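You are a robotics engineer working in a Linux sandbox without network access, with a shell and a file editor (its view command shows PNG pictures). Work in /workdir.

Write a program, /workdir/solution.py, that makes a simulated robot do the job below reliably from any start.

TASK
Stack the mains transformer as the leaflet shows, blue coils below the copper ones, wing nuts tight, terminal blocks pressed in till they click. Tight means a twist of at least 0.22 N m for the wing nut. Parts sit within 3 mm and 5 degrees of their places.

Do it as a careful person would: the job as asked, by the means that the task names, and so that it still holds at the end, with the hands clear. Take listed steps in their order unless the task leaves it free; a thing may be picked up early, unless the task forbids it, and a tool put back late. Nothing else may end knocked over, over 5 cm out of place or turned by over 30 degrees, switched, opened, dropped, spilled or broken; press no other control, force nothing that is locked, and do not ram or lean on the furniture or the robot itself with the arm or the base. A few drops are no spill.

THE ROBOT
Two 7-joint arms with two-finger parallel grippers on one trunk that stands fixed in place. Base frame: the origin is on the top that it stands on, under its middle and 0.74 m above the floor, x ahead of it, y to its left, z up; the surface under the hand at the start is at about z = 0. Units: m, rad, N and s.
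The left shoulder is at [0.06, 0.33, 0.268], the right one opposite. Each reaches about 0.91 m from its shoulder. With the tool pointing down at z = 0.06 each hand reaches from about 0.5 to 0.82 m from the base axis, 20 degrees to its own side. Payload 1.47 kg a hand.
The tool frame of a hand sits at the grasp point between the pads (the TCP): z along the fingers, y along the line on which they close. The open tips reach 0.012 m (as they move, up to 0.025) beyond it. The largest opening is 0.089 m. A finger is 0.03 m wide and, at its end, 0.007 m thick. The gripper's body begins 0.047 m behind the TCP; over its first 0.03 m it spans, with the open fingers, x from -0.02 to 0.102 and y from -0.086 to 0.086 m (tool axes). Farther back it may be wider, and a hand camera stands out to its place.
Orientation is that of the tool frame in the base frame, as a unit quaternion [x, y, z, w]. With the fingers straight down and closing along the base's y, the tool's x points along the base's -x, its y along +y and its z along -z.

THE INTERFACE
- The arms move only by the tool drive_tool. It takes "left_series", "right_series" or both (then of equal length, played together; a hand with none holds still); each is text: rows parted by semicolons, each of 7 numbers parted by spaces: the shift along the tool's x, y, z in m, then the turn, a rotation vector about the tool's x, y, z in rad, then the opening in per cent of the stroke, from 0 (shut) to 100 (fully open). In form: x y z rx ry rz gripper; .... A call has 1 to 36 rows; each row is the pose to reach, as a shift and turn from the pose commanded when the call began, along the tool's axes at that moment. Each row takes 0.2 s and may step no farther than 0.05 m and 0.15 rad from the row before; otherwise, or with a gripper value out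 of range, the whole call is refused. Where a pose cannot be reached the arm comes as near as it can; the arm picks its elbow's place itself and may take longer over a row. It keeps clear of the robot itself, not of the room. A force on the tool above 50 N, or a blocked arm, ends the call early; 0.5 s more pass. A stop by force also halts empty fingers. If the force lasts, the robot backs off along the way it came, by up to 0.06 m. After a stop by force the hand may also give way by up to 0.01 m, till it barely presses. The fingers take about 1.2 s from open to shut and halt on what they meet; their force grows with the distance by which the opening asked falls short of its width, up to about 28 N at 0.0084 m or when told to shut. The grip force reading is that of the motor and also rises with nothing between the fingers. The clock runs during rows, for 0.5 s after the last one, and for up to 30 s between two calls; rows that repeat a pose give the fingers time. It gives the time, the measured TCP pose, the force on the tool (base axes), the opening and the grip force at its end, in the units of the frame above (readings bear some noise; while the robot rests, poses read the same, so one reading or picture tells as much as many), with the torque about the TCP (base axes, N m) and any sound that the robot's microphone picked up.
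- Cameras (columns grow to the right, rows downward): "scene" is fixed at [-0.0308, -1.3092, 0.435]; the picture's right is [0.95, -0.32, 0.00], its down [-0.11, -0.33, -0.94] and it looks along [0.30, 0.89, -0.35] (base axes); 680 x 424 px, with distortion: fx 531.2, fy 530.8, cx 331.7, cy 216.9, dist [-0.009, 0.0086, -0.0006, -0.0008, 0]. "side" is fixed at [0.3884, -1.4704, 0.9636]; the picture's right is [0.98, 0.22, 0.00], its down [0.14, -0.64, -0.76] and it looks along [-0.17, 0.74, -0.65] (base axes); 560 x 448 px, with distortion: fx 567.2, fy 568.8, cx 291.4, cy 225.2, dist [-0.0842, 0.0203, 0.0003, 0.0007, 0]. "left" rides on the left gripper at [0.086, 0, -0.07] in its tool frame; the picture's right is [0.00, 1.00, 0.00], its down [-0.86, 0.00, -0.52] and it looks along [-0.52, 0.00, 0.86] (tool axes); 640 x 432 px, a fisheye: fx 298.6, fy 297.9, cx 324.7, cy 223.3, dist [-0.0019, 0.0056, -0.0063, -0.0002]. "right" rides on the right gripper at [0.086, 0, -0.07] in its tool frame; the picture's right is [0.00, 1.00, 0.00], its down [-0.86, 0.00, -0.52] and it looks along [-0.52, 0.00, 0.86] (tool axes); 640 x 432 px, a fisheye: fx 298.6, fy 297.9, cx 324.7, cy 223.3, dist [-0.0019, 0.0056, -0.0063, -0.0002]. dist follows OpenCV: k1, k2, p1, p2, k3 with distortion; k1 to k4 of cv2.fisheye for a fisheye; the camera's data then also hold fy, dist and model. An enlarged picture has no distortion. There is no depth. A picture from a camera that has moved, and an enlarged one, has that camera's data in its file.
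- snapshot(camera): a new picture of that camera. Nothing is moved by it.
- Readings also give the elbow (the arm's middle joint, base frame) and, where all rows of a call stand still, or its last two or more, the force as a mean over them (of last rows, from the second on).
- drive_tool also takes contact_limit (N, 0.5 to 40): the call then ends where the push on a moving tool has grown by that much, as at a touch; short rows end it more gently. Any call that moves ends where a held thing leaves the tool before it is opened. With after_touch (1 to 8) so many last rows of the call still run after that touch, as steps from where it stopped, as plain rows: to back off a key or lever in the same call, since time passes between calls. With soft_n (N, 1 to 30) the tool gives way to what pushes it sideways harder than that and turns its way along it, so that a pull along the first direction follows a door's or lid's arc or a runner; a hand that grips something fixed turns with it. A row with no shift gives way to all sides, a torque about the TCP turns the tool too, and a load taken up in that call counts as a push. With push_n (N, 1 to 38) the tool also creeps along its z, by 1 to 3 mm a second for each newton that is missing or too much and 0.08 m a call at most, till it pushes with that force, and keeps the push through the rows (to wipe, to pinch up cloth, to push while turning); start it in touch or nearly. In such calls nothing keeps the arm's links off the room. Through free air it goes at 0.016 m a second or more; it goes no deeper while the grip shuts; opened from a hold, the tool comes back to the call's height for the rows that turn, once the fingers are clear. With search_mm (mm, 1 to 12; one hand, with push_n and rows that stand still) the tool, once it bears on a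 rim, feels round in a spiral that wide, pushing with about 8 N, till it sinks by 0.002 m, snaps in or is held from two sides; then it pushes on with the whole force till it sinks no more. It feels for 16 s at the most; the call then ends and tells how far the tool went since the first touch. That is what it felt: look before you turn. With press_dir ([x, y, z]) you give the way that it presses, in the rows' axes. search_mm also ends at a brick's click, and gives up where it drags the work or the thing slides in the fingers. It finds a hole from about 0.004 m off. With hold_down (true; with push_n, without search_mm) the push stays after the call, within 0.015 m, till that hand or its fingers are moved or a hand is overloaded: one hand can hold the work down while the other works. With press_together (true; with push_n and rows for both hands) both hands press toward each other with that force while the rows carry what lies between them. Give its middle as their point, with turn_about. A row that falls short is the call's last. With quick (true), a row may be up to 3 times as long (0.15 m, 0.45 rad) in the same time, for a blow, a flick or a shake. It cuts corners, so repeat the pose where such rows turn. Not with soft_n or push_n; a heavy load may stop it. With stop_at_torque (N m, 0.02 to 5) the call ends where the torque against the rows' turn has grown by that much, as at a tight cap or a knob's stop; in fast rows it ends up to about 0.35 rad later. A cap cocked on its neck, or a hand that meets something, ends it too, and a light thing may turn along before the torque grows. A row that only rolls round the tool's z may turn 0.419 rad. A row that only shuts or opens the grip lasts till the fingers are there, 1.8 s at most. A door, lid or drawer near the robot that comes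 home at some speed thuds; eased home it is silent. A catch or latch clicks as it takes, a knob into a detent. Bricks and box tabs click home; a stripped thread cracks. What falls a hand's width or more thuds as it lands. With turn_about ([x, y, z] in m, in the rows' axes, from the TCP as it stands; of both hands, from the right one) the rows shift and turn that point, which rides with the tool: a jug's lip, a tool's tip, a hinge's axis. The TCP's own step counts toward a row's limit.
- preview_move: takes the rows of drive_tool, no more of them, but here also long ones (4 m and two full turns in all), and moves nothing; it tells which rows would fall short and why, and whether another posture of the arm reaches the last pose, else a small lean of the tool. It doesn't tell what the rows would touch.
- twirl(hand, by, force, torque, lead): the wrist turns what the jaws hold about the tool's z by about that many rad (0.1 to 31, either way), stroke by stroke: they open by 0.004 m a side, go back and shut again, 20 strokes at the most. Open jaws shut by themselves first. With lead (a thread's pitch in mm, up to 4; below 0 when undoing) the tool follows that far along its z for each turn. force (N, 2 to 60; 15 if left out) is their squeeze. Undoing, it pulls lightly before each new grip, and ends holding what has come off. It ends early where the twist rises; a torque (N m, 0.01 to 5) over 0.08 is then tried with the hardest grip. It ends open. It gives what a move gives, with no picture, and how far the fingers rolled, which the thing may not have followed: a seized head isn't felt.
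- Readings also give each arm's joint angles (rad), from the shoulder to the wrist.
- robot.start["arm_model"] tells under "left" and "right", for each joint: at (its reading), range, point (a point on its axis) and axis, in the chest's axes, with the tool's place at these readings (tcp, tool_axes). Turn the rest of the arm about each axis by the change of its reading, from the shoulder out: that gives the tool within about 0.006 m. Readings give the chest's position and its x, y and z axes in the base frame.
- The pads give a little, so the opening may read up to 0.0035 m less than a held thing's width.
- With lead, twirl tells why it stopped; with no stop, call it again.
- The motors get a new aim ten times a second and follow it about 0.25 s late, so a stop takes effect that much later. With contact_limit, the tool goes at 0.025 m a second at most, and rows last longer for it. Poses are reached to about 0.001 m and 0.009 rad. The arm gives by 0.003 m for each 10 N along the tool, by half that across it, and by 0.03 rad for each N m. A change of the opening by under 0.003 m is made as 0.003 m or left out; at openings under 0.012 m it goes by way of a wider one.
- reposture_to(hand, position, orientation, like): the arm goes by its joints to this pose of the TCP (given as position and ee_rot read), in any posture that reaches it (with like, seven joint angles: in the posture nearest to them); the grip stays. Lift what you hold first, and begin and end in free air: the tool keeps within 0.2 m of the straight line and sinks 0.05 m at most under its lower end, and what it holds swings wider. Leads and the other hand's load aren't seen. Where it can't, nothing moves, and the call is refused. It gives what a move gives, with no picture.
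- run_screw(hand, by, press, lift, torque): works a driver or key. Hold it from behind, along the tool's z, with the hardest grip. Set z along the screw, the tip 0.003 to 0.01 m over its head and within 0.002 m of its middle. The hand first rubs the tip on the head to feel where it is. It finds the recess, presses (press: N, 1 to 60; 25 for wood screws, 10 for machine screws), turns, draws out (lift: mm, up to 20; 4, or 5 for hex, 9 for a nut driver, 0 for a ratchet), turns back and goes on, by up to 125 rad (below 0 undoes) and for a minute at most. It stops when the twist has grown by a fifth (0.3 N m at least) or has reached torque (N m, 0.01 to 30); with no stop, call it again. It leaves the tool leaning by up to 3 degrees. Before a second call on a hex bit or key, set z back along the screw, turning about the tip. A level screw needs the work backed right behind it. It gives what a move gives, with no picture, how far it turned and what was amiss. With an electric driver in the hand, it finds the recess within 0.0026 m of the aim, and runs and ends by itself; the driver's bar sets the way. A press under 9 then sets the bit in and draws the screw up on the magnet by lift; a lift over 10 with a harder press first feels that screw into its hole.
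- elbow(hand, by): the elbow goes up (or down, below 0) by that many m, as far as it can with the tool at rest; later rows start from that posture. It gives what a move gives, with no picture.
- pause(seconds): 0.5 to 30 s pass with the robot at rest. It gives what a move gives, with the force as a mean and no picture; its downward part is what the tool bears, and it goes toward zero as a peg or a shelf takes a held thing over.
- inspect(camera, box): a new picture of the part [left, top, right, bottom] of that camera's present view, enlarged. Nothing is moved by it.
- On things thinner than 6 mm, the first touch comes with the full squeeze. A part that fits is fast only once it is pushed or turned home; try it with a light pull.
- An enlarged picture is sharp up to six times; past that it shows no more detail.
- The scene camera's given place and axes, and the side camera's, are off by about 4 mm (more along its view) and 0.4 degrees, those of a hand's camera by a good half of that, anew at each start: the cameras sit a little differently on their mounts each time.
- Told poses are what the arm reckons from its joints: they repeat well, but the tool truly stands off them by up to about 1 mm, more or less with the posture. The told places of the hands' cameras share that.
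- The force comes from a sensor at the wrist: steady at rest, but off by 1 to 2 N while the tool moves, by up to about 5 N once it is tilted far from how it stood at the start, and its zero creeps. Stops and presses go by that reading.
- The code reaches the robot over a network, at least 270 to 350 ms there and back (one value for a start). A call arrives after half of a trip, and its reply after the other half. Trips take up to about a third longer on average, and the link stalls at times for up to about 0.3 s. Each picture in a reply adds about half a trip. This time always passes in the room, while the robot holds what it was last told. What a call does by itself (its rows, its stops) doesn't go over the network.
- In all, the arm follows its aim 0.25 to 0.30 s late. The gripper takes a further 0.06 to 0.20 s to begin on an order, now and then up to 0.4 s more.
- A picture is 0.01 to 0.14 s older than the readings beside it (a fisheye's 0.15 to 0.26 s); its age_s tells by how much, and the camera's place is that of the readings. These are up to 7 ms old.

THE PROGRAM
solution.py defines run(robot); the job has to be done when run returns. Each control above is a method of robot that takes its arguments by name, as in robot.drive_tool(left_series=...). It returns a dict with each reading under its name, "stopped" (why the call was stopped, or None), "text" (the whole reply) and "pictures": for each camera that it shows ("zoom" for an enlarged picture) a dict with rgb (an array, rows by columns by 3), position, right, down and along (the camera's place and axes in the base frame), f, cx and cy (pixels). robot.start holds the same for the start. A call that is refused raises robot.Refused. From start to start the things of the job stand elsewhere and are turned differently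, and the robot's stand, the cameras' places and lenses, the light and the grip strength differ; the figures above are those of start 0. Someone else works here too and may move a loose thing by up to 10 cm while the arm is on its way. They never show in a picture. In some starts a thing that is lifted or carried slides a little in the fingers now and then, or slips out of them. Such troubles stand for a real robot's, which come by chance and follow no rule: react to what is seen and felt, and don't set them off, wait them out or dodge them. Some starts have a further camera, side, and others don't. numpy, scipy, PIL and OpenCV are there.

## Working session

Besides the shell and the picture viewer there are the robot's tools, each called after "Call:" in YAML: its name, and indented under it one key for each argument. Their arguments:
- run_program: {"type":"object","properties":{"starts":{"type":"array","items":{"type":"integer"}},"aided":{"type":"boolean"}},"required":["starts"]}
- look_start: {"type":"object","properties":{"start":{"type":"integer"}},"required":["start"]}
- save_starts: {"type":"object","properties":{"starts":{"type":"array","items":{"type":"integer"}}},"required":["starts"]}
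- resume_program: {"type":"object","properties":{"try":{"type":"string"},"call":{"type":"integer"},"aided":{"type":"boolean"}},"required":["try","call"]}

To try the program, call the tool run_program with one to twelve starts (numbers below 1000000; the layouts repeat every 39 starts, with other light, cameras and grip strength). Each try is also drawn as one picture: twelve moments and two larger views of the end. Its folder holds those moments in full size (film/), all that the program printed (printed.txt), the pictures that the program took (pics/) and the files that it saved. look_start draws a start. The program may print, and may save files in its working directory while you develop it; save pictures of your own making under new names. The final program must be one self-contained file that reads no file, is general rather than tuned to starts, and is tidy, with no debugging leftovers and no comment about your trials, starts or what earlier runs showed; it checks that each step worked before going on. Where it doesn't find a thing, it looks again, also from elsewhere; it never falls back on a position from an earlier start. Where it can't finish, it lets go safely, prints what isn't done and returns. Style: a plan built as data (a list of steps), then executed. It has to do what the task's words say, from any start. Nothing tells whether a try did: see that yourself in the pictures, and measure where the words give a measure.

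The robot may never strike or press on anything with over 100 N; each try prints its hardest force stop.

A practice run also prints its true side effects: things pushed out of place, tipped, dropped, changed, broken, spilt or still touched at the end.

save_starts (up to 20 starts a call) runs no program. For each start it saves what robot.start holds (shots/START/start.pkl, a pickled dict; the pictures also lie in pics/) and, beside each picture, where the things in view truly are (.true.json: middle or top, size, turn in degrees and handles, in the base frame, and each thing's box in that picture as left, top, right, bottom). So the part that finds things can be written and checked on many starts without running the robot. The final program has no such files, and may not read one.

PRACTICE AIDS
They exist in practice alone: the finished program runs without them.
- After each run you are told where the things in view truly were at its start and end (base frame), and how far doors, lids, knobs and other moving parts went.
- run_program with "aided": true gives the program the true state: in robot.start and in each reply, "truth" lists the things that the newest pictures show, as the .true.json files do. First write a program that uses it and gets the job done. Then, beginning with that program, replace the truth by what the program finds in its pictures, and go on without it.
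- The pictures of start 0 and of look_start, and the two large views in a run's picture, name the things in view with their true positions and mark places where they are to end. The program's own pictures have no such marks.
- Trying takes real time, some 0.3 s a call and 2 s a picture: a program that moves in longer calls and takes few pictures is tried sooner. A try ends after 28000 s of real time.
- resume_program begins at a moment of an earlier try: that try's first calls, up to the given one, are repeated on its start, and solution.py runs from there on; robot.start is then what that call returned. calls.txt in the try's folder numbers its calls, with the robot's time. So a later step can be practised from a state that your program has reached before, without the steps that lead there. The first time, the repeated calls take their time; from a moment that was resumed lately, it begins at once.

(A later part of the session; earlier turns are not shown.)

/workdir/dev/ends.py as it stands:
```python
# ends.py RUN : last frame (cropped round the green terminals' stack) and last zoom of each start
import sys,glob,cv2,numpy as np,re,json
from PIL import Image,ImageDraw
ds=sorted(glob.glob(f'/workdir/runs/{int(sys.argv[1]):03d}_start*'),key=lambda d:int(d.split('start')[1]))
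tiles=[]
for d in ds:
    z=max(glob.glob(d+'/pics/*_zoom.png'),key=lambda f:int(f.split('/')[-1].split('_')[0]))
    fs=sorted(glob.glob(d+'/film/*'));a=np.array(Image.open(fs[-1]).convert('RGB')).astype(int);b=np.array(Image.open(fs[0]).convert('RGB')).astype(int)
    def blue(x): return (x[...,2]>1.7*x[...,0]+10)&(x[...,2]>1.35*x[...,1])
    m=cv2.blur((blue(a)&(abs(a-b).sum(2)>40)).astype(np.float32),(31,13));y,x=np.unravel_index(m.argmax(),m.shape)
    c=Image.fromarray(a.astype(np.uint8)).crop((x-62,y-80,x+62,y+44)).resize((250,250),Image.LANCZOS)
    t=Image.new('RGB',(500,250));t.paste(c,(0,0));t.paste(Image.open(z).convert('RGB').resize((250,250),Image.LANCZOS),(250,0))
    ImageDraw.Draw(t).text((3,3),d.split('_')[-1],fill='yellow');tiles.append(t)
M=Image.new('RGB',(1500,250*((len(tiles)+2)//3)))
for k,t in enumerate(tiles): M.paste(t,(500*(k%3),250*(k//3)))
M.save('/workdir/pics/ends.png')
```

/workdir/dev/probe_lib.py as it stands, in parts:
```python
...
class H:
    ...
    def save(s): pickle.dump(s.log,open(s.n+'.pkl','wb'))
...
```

Call:
run_program:
  starts: [74,113,152,136,178,141,190,176,157,199,166,147]

```text
start 74: the program ran to its end; ended at 2295 s after 996 calls; force stops 0; side effects: none; picture: runs/057_start74/film.png
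truly, at the start (base frame, m): transformer core middle [0.375, -0.285, 0.075], turned -77.0 degrees; iron yoke middle [0.447, -0.124, 0.012], turned 175.0 degrees; clamp bar middle [0.269, -0.261, 0.016], turned -91.0 degrees; fibre spacer middle [0.228, 0.008, 0.02], turned -97.0 degrees; primary coil middle [0.388, 0.185, 0.014], turned 162.0 degrees; fibre spacer middle [0.218, -0.075, 0.02], turned -97.0 degrees; secondary coil middle [0.266, -0.66, 0.014], turned 159.0 degrees; stud sleeve middle [0.385, -0.44, 0.057], turned -90.0 degrees; steel washer middle [0.255, -0.44, 0.02], turned -90.0 degrees; fibre spacer middle [0.312, -0.002, 0.02], turned -97.0 degrees; primary coil middle [0.11, 0.106, 0.014], turned 85.0 degrees; fibre spacer middle [0.301, -0.086, 0.02], turned -97.0 degrees; secondary coil middle [0.048, -0.564, 0.014], turned -13.0 degrees; stud sleeve middle [0.385, -0.56, 0.057], turned -90.0 degrees; steel washer middle [0.255, -0.56, 0.02], turned -90.0 degrees; wing nut middle [0.214, -0.496, 0.008], turned -11.0 degrees
truly, at the end (base frame, m): transformer core middle [0.375, -0.285, 0.075], turned -77.0 degrees; iron yoke middle [0.376, -0.284, 0.115], turned 103.0 degrees; clamp bar middle [0.376, -0.284, 0.131], turned -77.0 degrees; fibre spacer middle [0.384, -0.322, 0.071], turned 103.0 degrees; primary coil middle [0.368, -0.248, 0.054], turned -167.0 degrees; fibre spacer middle [0.385, -0.322, 0.037], turned 103.0 degrees; secondary coil middle [0.368, -0.248, 0.088], turned 103.0 degrees; stud sleeve middle [0.358, -0.206, 0.081], turned -43.0 degrees; steel washer middle [0.357, -0.206, 0.137], turned -58.0 degrees; fibre spacer middle [0.368, -0.248, 0.071], turned -77.0 degrees; primary coil middle [0.384, -0.322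, 0.054], turned -77.0 degrees; fibre spacer middle [0.367, -0.248, 0.037], turned -77.0 degrees; secondary coil middle [0.384, -0.323, 0.088], turned 103.0 degrees; stud sleeve middle [0.393, -0.364, 0.081], turned -65.0 degrees; steel washer middle [0.394, -0.363, 0.137], turned -121.0 degrees; wing nut middle [0.394, -0.364, 0.149], turned -148.0 degrees
the nut lies a little differently; trying again
the nut is not where it was; looking for it
the terminal lies a little differently; trying again
the terminal lies a little differently; trying again

start 113: the program ran to its end; ended at 2147 s after 1000 calls; force stops 0; side effects: none; picture: runs/057_start113/film.png
truly, at the start (base frame, m): transformer core middle [0.375, -0.285, 0.075], turned -77.0 degrees; iron yoke middle [0.447, -0.124, 0.012], turned 175.0 degrees; clamp bar middle [0.269, -0.261, 0.016], turned -91.0 degrees; fibre spacer middle [0.228, 0.008, 0.02], turned -97.0 degrees; primary coil middle [0.388, 0.185, 0.014], turned 162.0 degrees; fibre spacer middle [0.218, -0.075, 0.02], turned -97.0 degrees; secondary coil middle [0.266, -0.66, 0.014], turned 159.0 degrees; stud sleeve middle [0.385, -0.44, 0.057], turned -90.0 degrees; steel washer middle [0.255, -0.44, 0.02], turned -90.0 degrees; fibre spacer middle [0.312, -0.002, 0.02], turned -97.0 degrees; primary coil middle [0.11, 0.106, 0.014], turned 85.0 degrees; fibre spacer middle [0.301, -0.086, 0.02], turned -97.0 degrees; secondary coil middle [0.048, -0.564, 0.014], turned -13.0 degrees; stud sleeve middle [0.385, -0.56, 0.057], turned -90.0 degrees; steel washer middle [0.255, -0.56, 0.02], turned -90.0 degrees; wing nut middle [0.214, -0.496, 0.008], turned -11.0 degrees
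truly, at the end (base frame, m): transformer core middle [0.375, -0.285, 0.075], turned -77.0 degrees; iron yoke middle [0.375, -0.285, 0.115], turned 103.0 degrees; clamp bar middle [0.376, -0.285, 0.131], turned -77.0 degrees; fibre spacer middle [0.385, -0.322, 0.071], turned 103.0 degrees; primary coil middle [0.367, -0.247, 0.054], turned -167.0 degrees; fibre spacer middle [0.384, -0.322, 0.037], turned 103.0 degrees; secondary coil middle [0.367, -0.248, 0.088], turned 103.0 degrees; stud sleeve middle [0.358, -0.206, 0.081], turned -44.0 degrees; steel washer middle [0.358, -0.206, 0.137], turned -38.0 degrees; fibre spacer middle [0.367, -0.248, 0.071], turned -76.0 degrees; primary coil middle [0.384, -0.322, 0.054], turned -77.0 degrees; fibre spacer middle [0.367, -0.248, 0.037], turned -77.0 degrees; secondary coil middle [0.384, -0.321, 0.088], turned 103.0 degrees; stud sleeve middle [0.394, -0.364, 0.081], turned -65.0 degrees; steel washer middle [0.394, -0.364, 0.137], turned -122.0 degrees; wing nut middle [0.357, -0.206, 0.149], turned -113.0 degrees
the fingers did not close on the nut; trying again
the nut is not where it was; looking for it
the nut lies a little differently; trying again
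the terminal lies a little differently; trying again
the terminal lies a little differently; trying again
the terminal lies a little differently; trying again

start 152: the program ran to its end; ended at 2470 s after 1182 calls; force stops 0; side effects: none; picture: runs/057_start152/film.png
truly, at the start (base frame, m): transformer core middle [0.376, -0.285, 0.075], turned -77.0 degrees; iron yoke middle [0.447, -0.123, 0.012], turned 175.0 degrees; clamp bar middle [0.269, -0.26, 0.016], turned -91.0 degrees; fibre spacer middle [0.228, 0.008, 0.02], turned -97.0 degrees; primary coil middle [0.387, 0.185, 0.014], turned 162.0 degrees; fibre spacer middle [0.218, -0.075, 0.02], turned -97.0 degrees; secondary coil middle [0.266, -0.66, 0.014], turned 159.0 degrees; stud sleeve middle [0.385, -0.44, 0.057], turned -90.0 degrees; steel washer middle [0.255, -0.44, 0.02], turned -90.0 degrees; fibre spacer middle [0.312, -0.002, 0.02], turned -97.0 degrees; primary coil middle [0.11, 0.106, 0.014], turned 85.0 degrees; fibre spacer middle [0.301, -0.085, 0.02], turned -97.0 degrees; secondary coil middle [0.048, -0.564, 0.014], turned -13.0 degrees; stud sleeve middle [0.385, -0.56, 0.057], turned -90.0 degrees; steel washer middle [0.255, -0.56, 0.02], turned -90.0 degrees; wing nut middle [0.214, -0.496, 0.008], turned -11.0 degrees
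truly, at the end (base frame, m): transformer core middle [0.376, -0.285, 0.075], turned -77.0 degrees; iron yoke middle [0.376, -0.285, 0.115], turned 103.0 degrees; clamp bar middle [0.376, -0.284, 0.131], turned -77.0 degrees; fibre spacer middle [0.384, -0.321, 0.071], turned 103.0 degrees; primary coil middle [0.385, -0.322, 0.054], turned 13.0 degrees; fibre spacer middle [0.384, -0.321, 0.037], turned 103.0 degrees; secondary coil middle [0.367, -0.247, 0.088], turned 103.0 degrees; stud sleeve middle [0.358, -0.206, 0.081], turned -59.0 degrees; steel washer middle [0.358, -0.206, 0.137], turned -56.0 degrees; fibre spacer middle [0.367, -0.247, 0.071], turned -77.0 degrees; primary coil middle [0.368, -0.248, 0.054], turned 103.0 degrees; fibre spacer middle [0.367, -0.248, 0.037], turned -77.0 degrees; secondary coil middle [0.384, -0.322, 0.088], turned 103.0 degrees; stud sleeve middle [0.394, -0.364, 0.081], turned -66.0 degrees; steel washer middle [0.394, -0.364, 0.137], turned -146.0 degrees; wing nut middle [0.357, -0.206, 0.149], turned -26.0 degrees
the washer lies a little differently; trying again
the washer stops short of its seat; trying again
the washer does not fit onto the core; trying again
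the nut lies a little differently; trying again
the fingers did not close on the nut; trying again
the nut is not where it was; looking for it
the terminal lies a little differently; trying again

start 136: the program ran to its end; ended at 1944 s after 883 calls; force stops 0; side effects: none; picture: runs/057_start136/film.png
truly, at the start (base frame, m): transformer core middle [0.368, -0.141, 0.075], turned -1.0 degrees; iron yoke middle [0.414, 0.148, 0.012], turned -72.0 degrees; clamp bar middle [0.222, -0.172, 0.016], turned -84.0 degrees; fibre spacer middle [0.249, 0.102, 0.02], turned -88.0 degrees; primary coil middle [0.316, 0.279, 0.014], turned -74.0 degrees; fibre spacer middle [0.252, 0.018, 0.02], turned -88.0 degrees; secondary coil middle [0.501, -0.524, 0.014], turned 29.0 degrees; stud sleeve middle [0.381, -0.346, 0.057], turned -99.0 degrees; steel washer middle [0.252, -0.325, 0.02], turned -99.0 degrees; fibre spacer middle [0.333, 0.105, 0.02], turned -88.0 degrees; primary coil middle [0.06, 0.102, 0.014], turned -158.0 degrees; fibre spacer middle [0.336, 0.021, 0.02], turned -88.0 degrees; secondary coil middle [0.29, -0.591, 0.014], turned 97.0 degrees; stud sleeve middle [0.361, -0.465, 0.057], turned -99.0 degrees; steel washer middle [0.233, -0.444, 0.02], turned -99.0 degrees; wing nut middle [0.157, -0.249, 0.008], turned 118.0 degrees
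truly, at the end (base frame, m): transformer core middle [0.368, -0.141, 0.075], turned -1.0 degrees; iron yoke middle [0.368, -0.14, 0.115], turned 179.0 degrees; clamp bar middle [0.368, -0.142, 0.131], turned -1.0 degrees; fibre spacer middle [0.407, -0.141, 0.071], turned 180.0 degrees; primary coil middle [0.407, -0.141, 0.054], turned 179.0 degrees; fibre spacer middle [0.406, -0.141, 0.037], turned 179.0 degrees; secondary coil middle [0.331, -0.14, 0.088], turned 90.0 degrees; stud sleeve middle [0.286, -0.141, 0.081], turned -56.0 degrees; steel washer middle [0.287, -0.141, 0.137], turned -145.0 degrees; fibre spacer middle [0.33, -0.14, 0.071], turned 179.0 degrees; primary coil middle [0.331, -0.14, 0.054], turned 180.0 degrees; fibre spacer middle [0.33, -0.141, 0.037], turned 179.0 degrees; secondary coil middle [0.406, -0.141, 0.088], turned 180.0 degrees; stud sleeve middle [0.448, -0.142, 0.081], turned -39.0 degrees; steel washer middle [0.45, -0.142, 0.137], turned -37.0 degrees; wing nut middle [0.287, -0.14, 0.149], turned -8.0 degrees
the terminal lies a little differently; trying again
the fingers did not close on the terminal; trying again
the terminal is not where it was; looking for it
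the terminal lies a little differently; trying again

start 178: the program ran to its end; ended at 2745 s after 1352 calls; force stops 0; side effects: none; picture: runs/057_start178/film.png
truly, at the start (base frame, m): transformer core middle [0.332, -0.096, 0.075], turned -88.0 degrees; iron yoke middle [0.467, -0.096, 0.012], turned 60.0 degrees; clamp bar middle [0.229, -0.069, 0.016], turned -75.0 degrees; fibre spacer middle [0.186, 0.219, 0.02], turned -68.0 degrees; primary coil middle [0.38, 0.266, 0.014], turned -81.0 degrees; fibre spacer middle [0.218, 0.141, 0.02], turned -68.0 degrees; secondary coil middle [0.529, -0.418, 0.014], turned 27.0 degrees; stud sleeve middle [0.385, -0.24, 0.057], turned -90.0 degrees; steel washer middle [0.255, -0.24, 0.02], turned -90.0 degrees; fibre spacer middle [0.264, 0.25, 0.02], turned -68.0 degrees; primary coil middle [0.46, 0.04, 0.014], turned 131.0 degrees; fibre spacer middle [0.296, 0.172, 0.02], turned -68.0 degrees; secondary coil middle [0.506, -0.319, 0.014], turned -142.0 degrees; stud sleeve middle [0.385, -0.36, 0.057], turned -90.0 degrees; steel washer middle [0.255, -0.36, 0.02], turned -90.0 degrees; wing nut middle [0.141, -0.046, 0.008], turned -171.0 degrees
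truly, at the end (base frame, m): transformer core middle [0.332, -0.096, 0.075], turned -88.0 degrees; iron yoke middle [0.333, -0.095, 0.115], turned 92.0 degrees; clamp bar middle [0.332, -0.096, 0.131], turned -89.0 degrees; fibre spacer middle [0.332, -0.058, 0.071], turned -178.0 degrees; primary coil middle [0.334, -0.134, 0.054], turned -178.0 degrees; fibre spacer middle [0.331, -0.057, 0.037], turned -88.0 degrees; secondary coil middle [0.334, -0.134, 0.088], turned 92.0 degrees; stud sleeve middle [0.33, -0.015, 0.081], turned -60.0 degrees; steel washer middle [0.322, -0.035, 0.137], turned 95.0 degrees; fibre spacer middle [0.334, -0.133, 0.071], turned -89.0 degrees; primary coil middle [0.332, -0.058, 0.054], turned -178.0 degrees; fibre spacer middle [0.334, -0.134, 0.037], turned -178.0 degrees; secondary coil middle [0.332, -0.058, 0.088], turned -178.0 degrees; stud sleeve middle [0.335, -0.176, 0.081], turned -59.0 degrees; steel washer middle [0.334, -0.177, 0.137], turned -38.0 degrees; wing nut middle [0.33, -0.015, 0.146], turned 105.0 degrees
the nut stops short of its seat; trying again
the nut stops short of its seat; trying again
the nut stops short of its seat; trying again
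the nut stops short of its seat; trying again
the nut stops short of its seat; trying again
the nut stops short of its seat; trying again
the nut stops short of its seat; trying again
the nut stops short of its seat; trying again
the nut stops short of its seat; trying again
the nut stops short of its seat; trying again
the nut stops short of its seat; trying again
the nut stops short of its seat; trying again
the nut stops short of its seat; trying again
the nut stops short of its seat; trying again
the nut stops short of its seat; trying again
the nut stops short of its seat; trying again
the nut stops short of its seat; trying again
the nut lies a little differently; trying again
the left arm finds no way there; trying again
the right arm finds no way there; trying again
the left arm finds no way there; trying again
the terminal lies a little differently; trying again

start 141: the program ran to its end; ended at 2293 s after 1029 calls; force stops 0; side effects: none; picture: runs/057_start141/film.png
truly, at the start (base frame, m): transformer core middle [0.405, 0.013, 0.075], turned -92.0 degrees; iron yoke middle [0.189, 0.399, 0.012], turned 130.0 degrees; clamp bar middle [0.195, 0.063, 0.016], turned -101.0 degrees; fibre spacer middle [0.327, 0.321, 0.02], turned -104.0 degrees; primary coil middle [0.395, 0.457, 0.014], turned -160.0 degrees; fibre spacer middle [0.307, 0.24, 0.02], turned -104.0 degrees; secondary coil middle [0.159, -0.39, 0.014], turned 107.0 degrees; stud sleeve middle [0.379, -0.156, 0.057], turned -92.0 degrees; steel washer middle [0.249, -0.151, 0.02], turned -92.0 degrees; fibre spacer middle [0.409, 0.3, 0.02], turned -104.0 degrees; primary coil middle [0.146, 0.268, 0.014], turned 161.0 degrees; fibre spacer middle [0.388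, 0.219, 0.02], turned -104.0 degrees; secondary coil middle [0.408, -0.37, 0.014], turned 23.0 degrees; stud sleeve middle [0.374, -0.276, 0.057], turned -92.0 degrees; steel washer middle [0.244, -0.271, 0.02], turned -92.0 degrees; wing nut middle [0.329, -0.368, 0.008], turned 159.0 degrees
truly, at the end (base frame, m): transformer core middle [0.405, 0.013, 0.075], turned -92.0 degrees; iron yoke middle [0.406, 0.012, 0.115], turned -92.0 degrees; clamp bar middle [0.405, 0.013, 0.131], turned -92.0 degrees; fibre spacer middle [0.404, -0.026, 0.071], turned 178.0 degrees; primary coil middle [0.404, -0.025, 0.054], turned 88.0 degrees; fibre spacer middle [0.404, -0.025, 0.037], turned 88.0 degrees; secondary coil middle [0.404, -0.025, 0.088], turned -92.0 degrees; stud sleeve middle [0.407, 0.094, 0.081], turned -62.0 degrees; steel washer middle [0.408, 0.094, 0.137], turned -105.0 degrees; fibre spacer middle [0.407, 0.051, 0.071], turned 178.0 degrees; primary coil middle [0.407, 0.051, 0.054], turned 89.0 degrees; fibre spacer middle [0.407, 0.051, 0.037], turned -92.0 degrees; secondary coil middle [0.407, 0.051, 0.088], turned 89.0 degrees; stud sleeve middle [0.403, -0.069, 0.081], turned -71.0 degrees; steel washer middle [0.403, -0.068, 0.137], turned -112.0 degrees; wing nut middle [0.402, -0.068, 0.149], turned 170.0 degrees
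the right arm fell short; trying again
the right arm finds no way there; trying again
the right arm fell short; trying again
the yoke is not where it was; looking for it
the terminal lies a little differently; trying again
the terminal lies a little differently; trying again
the terminal lies a little differently; trying again
the terminal lies a little differently; trying again

start 190: the program ran to its end; ended at 1879 s after 902 calls; force stops 0; side effects: none; picture: runs/057_start190/film.png
truly, at the start (base frame, m): transformer core middle [0.376, -0.368, 0.075], turned -11.0 degrees; iron yoke middle [0.477, -0.197, 0.012], turned 69.0 degrees; clamp bar middle [0.225, -0.35, 0.016], turned -90.0 degrees; fibre spacer middle [0.195, -0.062, 0.02], turned -126.0 degrees; primary coil middle [0.158, 0.04, 0.014], turned 60.0 degrees; fibre spacer middle [0.145, -0.129, 0.02], turned -126.0 degrees; secondary coil middle [0.306, -0.739, 0.014], turned 30.0 degrees; stud sleeve middle [0.369, -0.523, 0.057], turned -85.0 degrees; steel washer middle [0.239, -0.534, 0.02], turned -85.0 degrees; fibre spacer middle [0.263, -0.111, 0.02], turned -126.0 degrees; primary coil middle [0.529, -0.004, 0.014], turned -106.0 degrees; fibre spacer middle [0.213, -0.179, 0.02], turned -126.0 degrees; secondary coil middle [0.464, -0.57, 0.014], turned 156.0 degrees; stud sleeve middle [0.379, -0.642, 0.057], turned -85.0 degrees; steel washer middle [0.25, -0.653, 0.02], turned -85.0 degrees; wing nut middle [0.203, -0.787, 0.008], turned 166.0 degrees
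truly, at the end (base frame, m): transformer core middle [0.376, -0.368, 0.075], turned -11.0 degrees; iron yoke middle [0.376, -0.369, 0.115], turned -11.0 degrees; clamp bar middle [0.377, -0.368, 0.131], turned -11.0 degrees; fibre spacer middle [0.413, -0.375, 0.071], turned 169.0 degrees; primary coil middle [0.414, -0.375, 0.054], turned -11.0 degrees; fibre spacer middle [0.339, -0.362, 0.071], turned 169.0 degrees; secondary coil middle [0.413, -0.376, 0.088], turned 80.0 degrees; stud sleeve middle [0.296, -0.353, 0.081], turned -67.0 degrees; steel washer middle [0.296, -0.353, 0.137], turned -96.0 degrees; fibre spacer middle [0.414, -0.375, 0.037], turned 169.0 degrees; primary coil middle [0.338, -0.361, 0.054], turned 170.0 degrees; fibre spacer middle [0.339, -0.362, 0.037], turned 169.0 degrees; secondary coil middle [0.338, -0.361, 0.088], turned 169.0 degrees; stud sleeve middle [0.455, -0.384, 0.081], turned -50.0 degrees; steel washer middle [0.455, -0.384, 0.137], turned -95.0 degrees; wing nut middle [0.455, -0.384, 0.149], turned 144.0 degrees
the bar stops short of its seat; trying again
the left arm finds no way there; trying again
the terminal lies a little differently; trying again
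the terminal lies a little differently; trying again

start 176: the program ran to its end; ended at 2129 s after 979 calls; force stops 0; side effects: none; picture: runs/057_start176/film.png
truly, at the start (base frame, m): transformer core middle [0.321, -0.059, 0.075], turned -99.0 degrees; iron yoke middle [0.359, 0.239, 0.012], turned -100.0 degrees; clamp bar middle [0.177, -0.036, 0.016], turned -70.0 degrees; fibre spacer middle [0.208, 0.202, 0.02], turned -90.0 degrees; primary coil middle [0.127, 0.129, 0.014], turned 94.0 degrees; fibre spacer middle [0.208, 0.118, 0.02], turned -90.0 degrees; secondary coil middle [0.338, -0.465, 0.014], turned -93.0 degrees; stud sleeve middle [0.305, -0.215, 0.057], turned -88.0 degrees; steel washer middle [0.175, -0.221, 0.02], turned -88.0 degrees; fibre spacer middle [0.292, 0.202, 0.02], turned -90.0 degrees; primary coil middle [0.223, 0.28, 0.014], turned -109.0 degrees; fibre spacer middle [0.292, 0.118, 0.02], turned -90.0 degrees; secondary coil middle [-0.004, -0.163, 0.014], turned 146.0 degrees; stud sleeve middle [0.31, -0.335, 0.057], turned -88.0 degrees; steel washer middle [0.18, -0.341, 0.02], turned -88.0 degrees; wing nut middle [0.253, -0.365, 0.018], turned -80.0 degrees
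truly, at the end (base frame, m): transformer core middle [0.32, -0.059, 0.075], turned -99.0 degrees; iron yoke middle [0.321, -0.059, 0.115], turned -99.0 degrees; clamp bar middle [0.32, -0.06, 0.131], turned -100.0 degrees; fibre spacer middle [0.315, -0.096, 0.071], turned -99.0 degrees; primary coil middle [0.327, -0.022, 0.054], turned 171.0 degrees; fibre spacer middle [0.314, -0.096, 0.037], turned 81.0 degrees; secondary coil middle [0.314, -0.097, 0.088], turned -9.0 degrees; stud sleeve middle [0.334, 0.02, 0.081], turned -76.0 degrees; steel washer middle [0.333, 0.02, 0.137], turned -121.0 degrees; fibre spacer middle [0.326, -0.021, 0.071], turned -9.0 degrees; primary coil middle [0.315, -0.096, 0.054], turned 81.0 degrees; fibre spacer middle [0.327, -0.022, 0.037], turned -99.0 degrees; secondary coil middle [0.327, -0.022, 0.088], turned -9.0 degrees; stud sleeve middle [0.307, -0.14, 0.081], turned -51.0 degrees; steel washer middle [0.307, -0.139, 0.137], turned -58.0 degrees; wing nut middle [0.333, 0.021, 0.149], turned -78.0 degrees
the washer does not fit onto the core; trying again
the washer lies a little differently; trying again
the left arm finds no way there; trying again
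the nut lies a little differently; trying again
the terminal lies a little differently; trying again
the terminal lies a little differently; trying again

start 157: the program ran to its end; ended at 3397 s after 1457 calls; force stops 0; side effects: none; picture: runs/057_start157/film.png
truly, at the start (base frame, m): transformer core middle [0.382, -0.173, 0.075], turned -160.0 degrees; iron yoke middle [0.438, 0.223, 0.012], turned -134.0 degrees; clamp bar middle [0.215, -0.109, 0.016], turned -106.0 degrees; fibre spacer middle [0.371, 0.069, 0.02], turned -116.0 degrees; primary coil middle [0.208, 0.094, 0.014], turned 59.0 degrees; fibre spacer middle [0.333, -0.006, 0.02], turned -116.0 degrees; secondary coil middle [0.561, -0.399, 0.014], turned 38.0 degrees; stud sleeve middle [0.375, -0.37, 0.057], turned -92.0 degrees; steel washer middle [0.245, -0.365, 0.02], turned -92.0 degrees; fibre spacer middle [0.446, 0.032, 0.02], turned -116.0 degrees; primary coil middle [0.229, 0.246, 0.014], turned -28.0 degrees; fibre spacer middle [0.409, -0.043, 0.02], turned -116.0 degrees; secondary coil middle [0.147, -0.559, 0.014], turned 138.0 degrees; stud sleeve middle [0.37, -0.49, 0.057], turned -92.0 degrees; steel washer middle [0.24, -0.485, 0.02], turned -92.0 degrees; wing nut middle [0.161, -0.481, 0.008], turned -95.0 degrees
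truly, at the end (base frame, m): transformer core middle [0.381, -0.173, 0.075], turned -160.0 degrees; iron yoke middle [0.382, -0.173, 0.115], turned -160.0 degrees; clamp bar middle [0.382, -0.173, 0.131], turned 20.0 degrees; fibre spacer middle [0.346, -0.186, 0.071], turned 110.0 degrees; primary coil middle [0.417, -0.16, 0.054], turned 20.0 degrees; fibre spacer middle [0.346, -0.186, 0.037], turned 110.0 degrees; secondary coil middle [0.417, -0.16, 0.088], turned 110.0 degrees; stud sleeve middle [0.457, -0.145, 0.081], turned -58.0 degrees; steel washer middle [0.458, -0.146, 0.137], turned -55.0 degrees; fibre spacer middle [0.417, -0.16, 0.071], turned 20.0 degrees; primary coil middle [0.345, -0.186, 0.054], turned -70.0 degrees; fibre spacer middle [0.417, -0.16, 0.037], turned 110.0 degrees; secondary coil middle [0.345, -0.186, 0.088], turned -160.0 degrees; stud sleeve middle [0.305, -0.2, 0.081], turned -29.0 degrees; steel washer middle [0.305, -0.2, 0.137], turned -34.0 degrees; wing nut middle [0.305, -0.201, 0.149], turned -103.0 degrees
the spacer slipped from the fingers; looking for it
the spacer slipped from the fingers; looking for it
the yoke slipped from the fingers; looking for it
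the nut is not seen in the fingers; trying again
the nut is not seen in the fingers; trying again
the nut stops short of its seat; trying again
the nut stops short of its seat; trying again
the nut slipped from the fingers; looking for it
the terminal lies a little differently; trying again
the terminal slipped from the fingers; looking for it
Stopped: a terminal is nowhere to be seen. Not done: terminal, terminal.

start 199: the program ran to its end; ended at 3291 s after 1436 calls; force stops 0; side effects: none; picture: runs/057_start199/film.png
truly, at the start (base frame, m): transformer core middle [0.328, -0.074, 0.075], turned -80.0 degrees; iron yoke middle [0.419, -0.131, 0.012], turned 85.0 degrees; clamp bar middle [0.195, -0.048, 0.016], turned -94.0 degrees; fibre spacer middle [0.332, 0.166, 0.02], turned -88.0 degrees; primary coil middle [0.117, 0.164, 0.014], turned 4.0 degrees; fibre spacer middle [0.336, 0.082, 0.02], turned -88.0 degrees; secondary coil middle [0.112, -0.415, 0.014], turned -77.0 degrees; stud sleeve middle [0.403, -0.269, 0.057], turned -91.0 degrees; steel washer middle [0.274, -0.266, 0.02], turned -91.0 degrees; fibre spacer middle [0.416, 0.17, 0.02], turned -88.0 degrees; primary coil middle [0.482, 0.296, 0.014], turned -38.0 degrees; fibre spacer middle [0.42, 0.086, 0.02], turned -88.0 degrees; secondary coil middle [0.079, -0.228, 0.014], turned -83.0 degrees; stud sleeve middle [0.401, -0.389, 0.057], turned -91.0 degrees; steel washer middle [0.271, -0.386, 0.02], turned -91.0 degrees; wing nut middle [0.142, -0.177, 0.008], turned -85.0 degrees
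truly, at the end (base frame, m): transformer core middle [0.328, -0.074, 0.075], turned -80.0 degrees; iron yoke middle [0.329, -0.075, 0.115], turned 100.0 degrees; clamp bar middle [0.328, -0.074, 0.131], turned -80.0 degrees; fibre spacer middle [0.321, -0.037, 0.071], turned -80.0 degrees; primary coil middle [0.321, -0.036, 0.054], turned 10.0 degrees; fibre spacer middle [0.321, -0.037, 0.037], turned -80.0 degrees; secondary coil middle [0.335, -0.112, 0.088], turned 100.0 degrees; stud sleeve middle [0.314, 0.005, 0.081], turned -54.0 degrees; steel washer middle [0.314, 0.005, 0.137], turned -142.0 degrees; fibre spacer middle [0.335, -0.112, 0.071], turned -80.0 degrees; primary coil middle [0.335, -0.112, 0.054], turned -170.0 degrees; fibre spacer middle [0.334, -0.112, 0.037], turned -80.0 degrees; secondary coil middle [0.32, -0.037, 0.088], turned -170.0 degrees; stud sleeve middle [0.342, -0.155, 0.081], turned -41.0 degrees; steel washer middle [0.342, -0.154, 0.137], turned -46.0 degrees; wing nut middle [0.313, 0.005, 0.149], turned 92.0 degrees
the right arm finds no way there; trying again
the right arm finds no way there; trying again
the right arm finds no way there; trying again
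the left arm finds no way there; trying again
the left arm finds no way there; trying again
the left arm finds no way there; trying again
the fingers met something beside the copper coil; trying again
the left arm finds no way there; trying again
the copper coil slipped from the fingers; looking for it
the right arm finds no way there; trying again
the right arm finds no way there; trying again
the nut is not where it was; looking for it
the left arm finds no way there; trying again
the left arm finds no way there; trying again
the fingers did not close on the nut; trying again
the nut slipped from the fingers; looking for it
the left arm finds no way there; trying again
the terminal lies a little differently; trying again
the terminal lies a little differently; trying again

start 166: the program ran to its end; ended at 2157 s after 968 calls; force stops 0; side effects: none; picture: runs/057_start166/film.png
truly, at the start (base frame, m): transformer core middle [0.36, -0.135, 0.075], turned 80.0 degrees; iron yoke middle [0.451, 0.183, 0.012], turned 159.0 degrees; clamp bar middle [0.231, -0.164, 0.016], turned -80.0 degrees; fibre spacer middle [0.256, 0.109, 0.02], turned -88.0 degrees; primary coil middle [0.121, 0.042, 0.014], turned 148.0 degrees; fibre spacer middle [0.26, 0.025, 0.02], turned -88.0 degrees; secondary coil middle [0.104, -0.501, 0.014], turned 156.0 degrees; stud sleeve middle [0.385, -0.34, 0.057], turned -90.0 degrees; steel washer middle [0.255, -0.34, 0.02], turned -90.0 degrees; fibre spacer middle [0.34, 0.113, 0.02], turned -88.0 degrees; primary coil middle [0.336, 0.294, 0.014], turned -61.0 degrees; fibre spacer middle [0.344, 0.029, 0.02], turned -88.0 degrees; secondary coil middle [0.219, -0.566, 0.014], turned -66.0 degrees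; stud sleeve middle [0.385, -0.46, 0.057], turned -90.0 degrees; steel washer middle [0.255, -0.46, 0.02], turned -90.0 degrees; wing nut middle [0.471, -0.392, 0.008], turned 161.0 degrees
truly, at the end (base frame, m): transformer core middle [0.36, -0.135, 0.075], turned 80.0 degrees; iron yoke middle [0.36, -0.136, 0.115], turned 79.0 degrees; clamp bar middle [0.361, -0.135, 0.131], turned -101.0 degrees; fibre spacer middle [0.353, -0.172, 0.071], turned -100.0 degrees; primary coil middle [0.367, -0.097, 0.054], turned 80.0 degrees; fibre spacer middle [0.354, -0.172, 0.037], turned -100.0 degrees; secondary coil middle [0.367, -0.098, 0.088], turned 80.0 degrees; stud sleeve middle [0.375, -0.056, 0.081], turned -55.0 degrees; steel washer middle [0.375, -0.056, 0.137], turned -145.0 degrees; fibre spacer middle [0.367, -0.098, 0.071], turned -100.0 degrees; primary coil middle [0.353, -0.173, 0.054], turned 170.0 degrees; fibre spacer middle [0.368, -0.097, 0.037], turned -100.0 degrees; secondary coil middle [0.354, -0.172, 0.088], turned 80.0 degrees; stud sleeve middle [0.346, -0.215, 0.081], turned -51.0 degrees; steel washer middle [0.346, -0.214, 0.137], turned -47.0 degrees; wing nut middle [0.346, -0.215, 0.149], turned -110.0 degrees
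the fingers did not close on the nut; trying again
the nut is not where it was; looking for it
the terminal lies a little differently; trying again

start 147: the program ran to its end; ended at 2046 s after 955 calls; force stops 0; side effects: none; picture: runs/057_start147/film.png
truly, at the start (base frame, m): transformer core middle [0.317, -0.155, 0.075], turned -86.0 degrees; iron yoke middle [0.433, -0.168, 0.012], turned -156.0 degrees; clamp bar middle [0.178, -0.14, 0.016], turned -74.0 degrees; fibre spacer middle [0.287, 0.149, 0.02], turned -102.0 degrees; primary coil middle [0.126, 0.051, 0.014], turned -152.0 degrees; fibre spacer middle [0.27, 0.066, 0.02], turned -102.0 degrees; secondary coil middle [0.223, -0.631, 0.014], turned 27.0 degrees; stud sleeve middle [0.356, -0.334, 0.057], turned -87.0 degrees; steel washer middle [0.226, -0.34, 0.02], turned -87.0 degrees; fibre spacer middle [0.369, 0.131, 0.02], turned -102.0 degrees; primary coil middle [0.516, 0.177, 0.014], turned -145.0 degrees; fibre spacer middle [0.352, 0.049, 0.02], turned -102.0 degrees; secondary coil middle [0.145, -0.55, 0.014], turned 104.0 degrees; stud sleeve middle [0.362, -0.454, 0.057], turned -87.0 degrees; steel washer middle [0.232, -0.46, 0.02], turned -87.0 degrees; wing nut middle [0.448, -0.379, 0.008], turned -38.0 degrees
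truly, at the end (base frame, m): transformer core middle [0.317, -0.155, 0.075], turned -86.0 degrees; iron yoke middle [0.317, -0.156, 0.115], turned -86.0 degrees; clamp bar middle [0.317, -0.156, 0.131], turned -86.0 degrees; fibre spacer middle [0.32, -0.194, 0.071], turned -175.0 degrees; primary coil middle [0.315, -0.117, 0.054], turned -85.0 degrees; fibre spacer middle [0.32, -0.193, 0.037], turned -176.0 degrees; secondary coil middle [0.321, -0.193, 0.088], turned -176.0 degrees; stud sleeve middle [0.312, -0.075, 0.081], turned -38.0 degrees; steel washer middle [0.31, -0.074, 0.137], turned -170.0 degrees; fibre spacer middle [0.315, -0.118, 0.071], turned -86.0 degrees; primary coil middle [0.32, -0.193, 0.054], turned 94.0 degrees; fibre spacer middle [0.315, -0.117, 0.037], turned -85.0 degrees; secondary coil middle [0.315, -0.117, 0.088], turned 4.0 degrees; stud sleeve middle [0.323, -0.236, 0.081], turned -51.0 degrees; steel washer middle [0.324, -0.236, 0.137], turned -49.0 degrees; wing nut middle [0.323, -0.236, 0.149], turned -5.0 degrees
the nut slipped from the fingers; looking for it
the nut slipped from the fingers; looking for it
the terminal lies a little differently; trying again
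```

```bash
cd /workdir && python3 dev/ends.py 057; python3 - <<'EOF'
import glob,json,numpy as np
from PIL import Image,ImageDraw
fs=sorted(glob.glob('runs/057_start178/pics/*_zoom.png'),key=lambda f:int(f.split('/')[-1].split('_')[0]))
n=lambda f:int(f.split('/')[-1].split('_')[0])
fs=[f for f in fs if 370<=n(f)<=760]
fs=fs[:70]
M=Image.new('RGB',(10*155,7*155))
for k,f in enumerate(fs):
    t=Image.open(f).convert('RGB').resize((155,155),Image.LANCZOS)
    ImageDraw.Draw(t).text((2,2),str(n(f)),fill='red');M.paste(t,(155*(k%10),155*(k//10)))
M.save('pics/m178.png')
EOF
```

```text
(no output)
```

View /workdir/pics/m178.png

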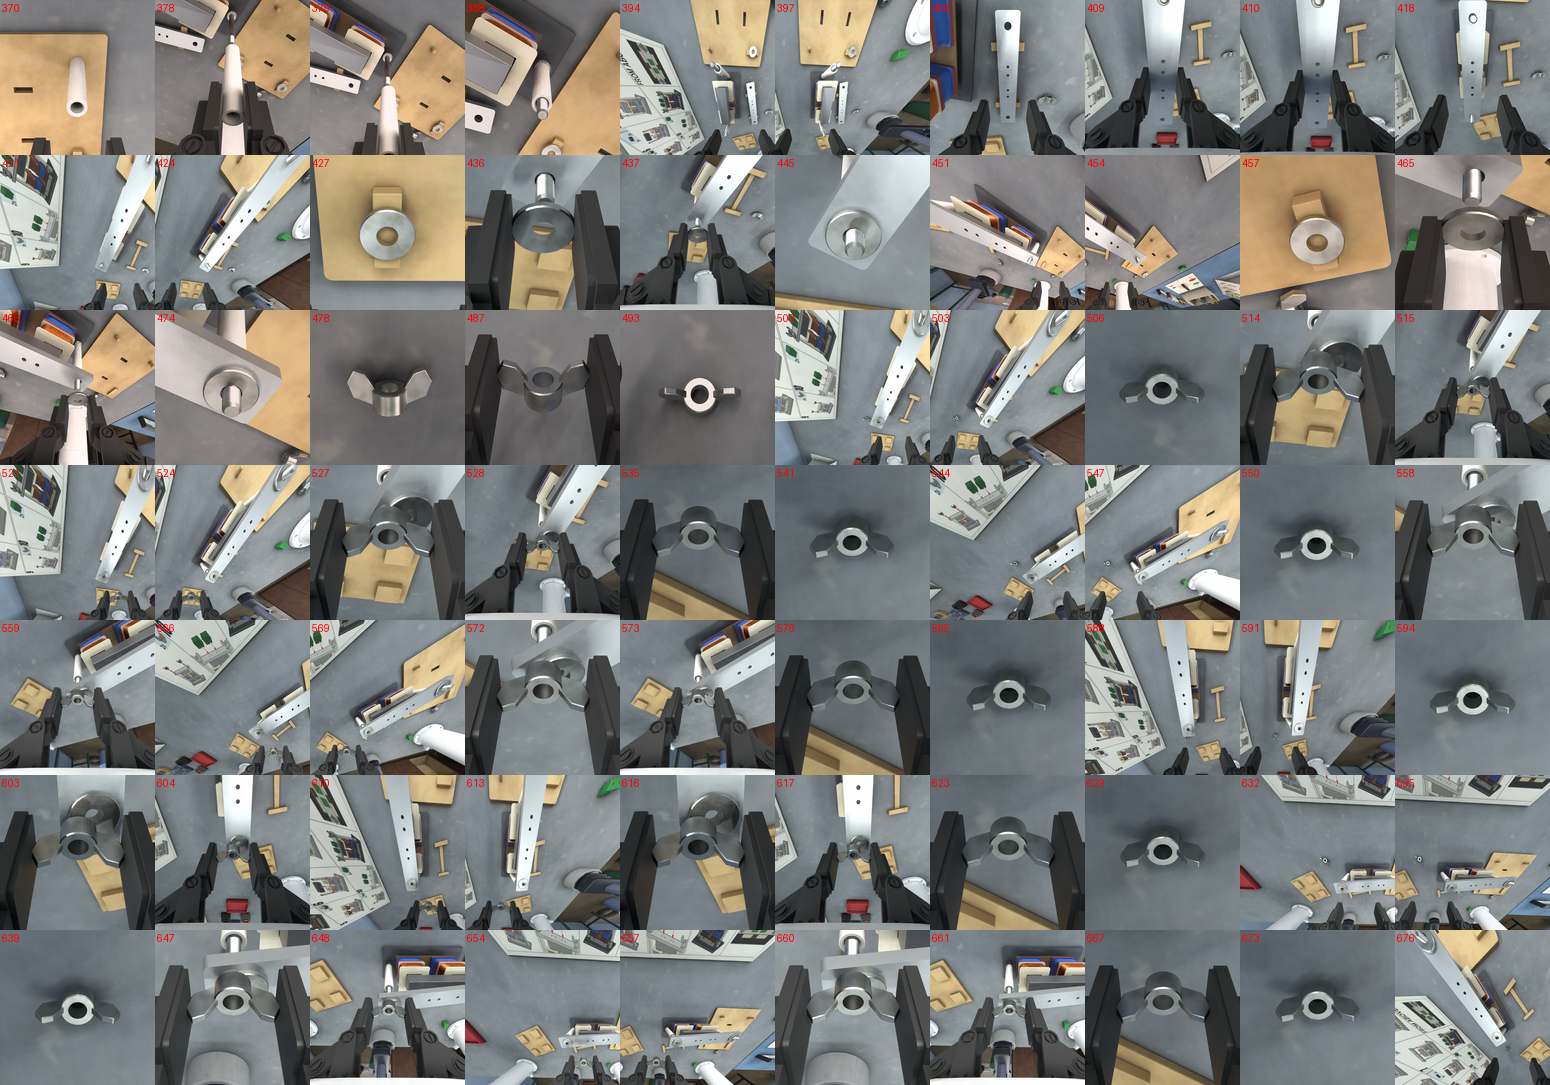

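View /workdir/pics/ends.png

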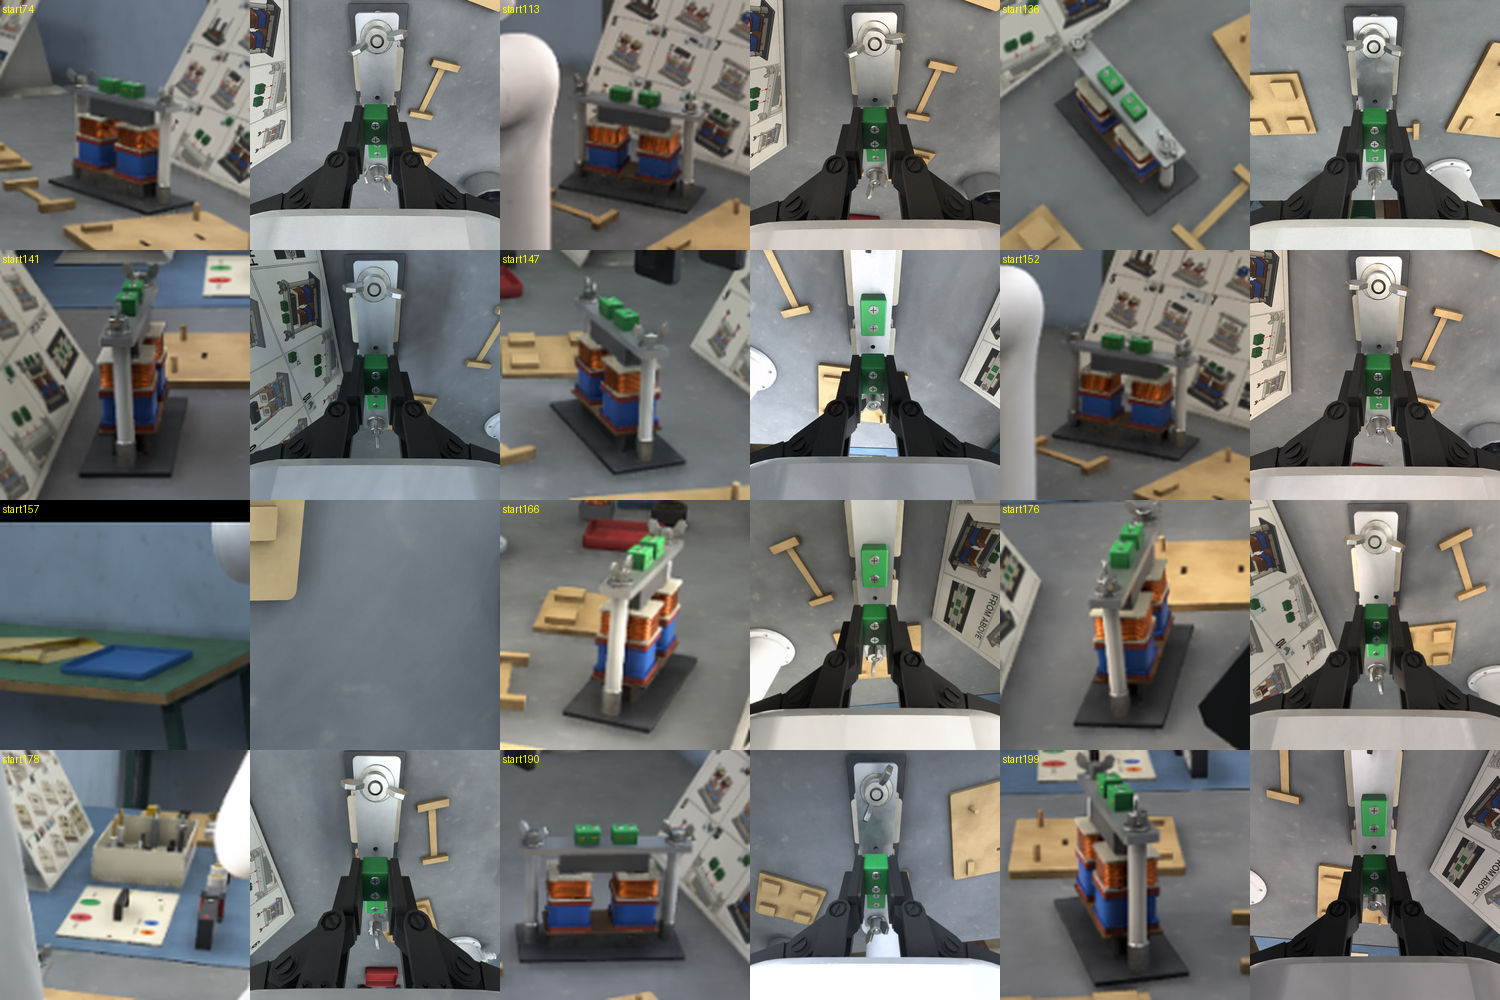

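```bash
cd /workdir; cmp solution.py solution_057.py && echo same; wc -l solution.py; ls -t | head -20; nproc; uptime
```

```text
same
2517 solution.py
pics
runs
solution_057.py
src_057
solution.py
dev
all.py
solution_054.py
src_052
src_049
src_048
src_047
src_044
src_043
src_042
src_041
src_039b
src_039
src_038
src_037
2
 06:27:50 up 22:56,  0 users,  load average: 0.09, 0.48, 1.37
```

```bash
cd /workdir/runs; ls -ld --time-style=full-iso $(ls -t | head -30) | awk '{print $7, $9}' | cut -c1-8,19- ; ls -l --time-style=full-iso ../solution_05*.py ../solution.py | awk '{print $7,$9}'
```

```text
04:17:54 053_start93
04:15:27 053_start95
04:17:08 053_start96
04:16:20 053_start99
04:48:43 054_start109
04:51:07 054_start115
04:50:56 054_start124
04:48:32 054_start129
04:50:24 054_start156
04:46:53 054_start162
04:49:22 054_start69
04:46:45 054_start71
04:54:18 054_start72
05:14:05 054_start74
04:48:00 054_start75
04:54:38 054_start77
05:34:13 055_start35
05:38:19 056_start35
06:12:45 057_start113
06:10:55 057_start136
06:12:55 057_start141
06:12:26 057_start147
06:18:06 057_start152
06:25:38 057_start157
06:12:47 057_start166
06:13:41 057_start176
06:20:42 057_start178
06:10:39 057_start190
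06:24:12 057_start199
06:15:02 057_start74
05:38:31.840048048 ../solution.py
05:17:13.957475206 ../solution_054.py
05:38:31.858880851 ../solution_057.py
```

```bash
cd /workdir; python3 -m py_compile solution.py && echo compiles; grep -nE '^(import|from) ' solution.py; echo '--- file access / leftovers:'; grep -nE '\bopen\(|np\.(load|save)|imread|imwrite|pickle|truth|os\.environ|TODO|DEBUG' solution.py || echo none; grep -n '^def run' solution.py
```

```text
compiles
10:import contextlib
11:import functools
12:import itertools
13:import math
14:from dataclasses import dataclass, field, replace
16:import cv2
17:import numpy as np
18:from scipy import fft
19:from scipy.spatial.transform import Rotation
--- file access / leftovers:
none
2509:def run(robot):
```

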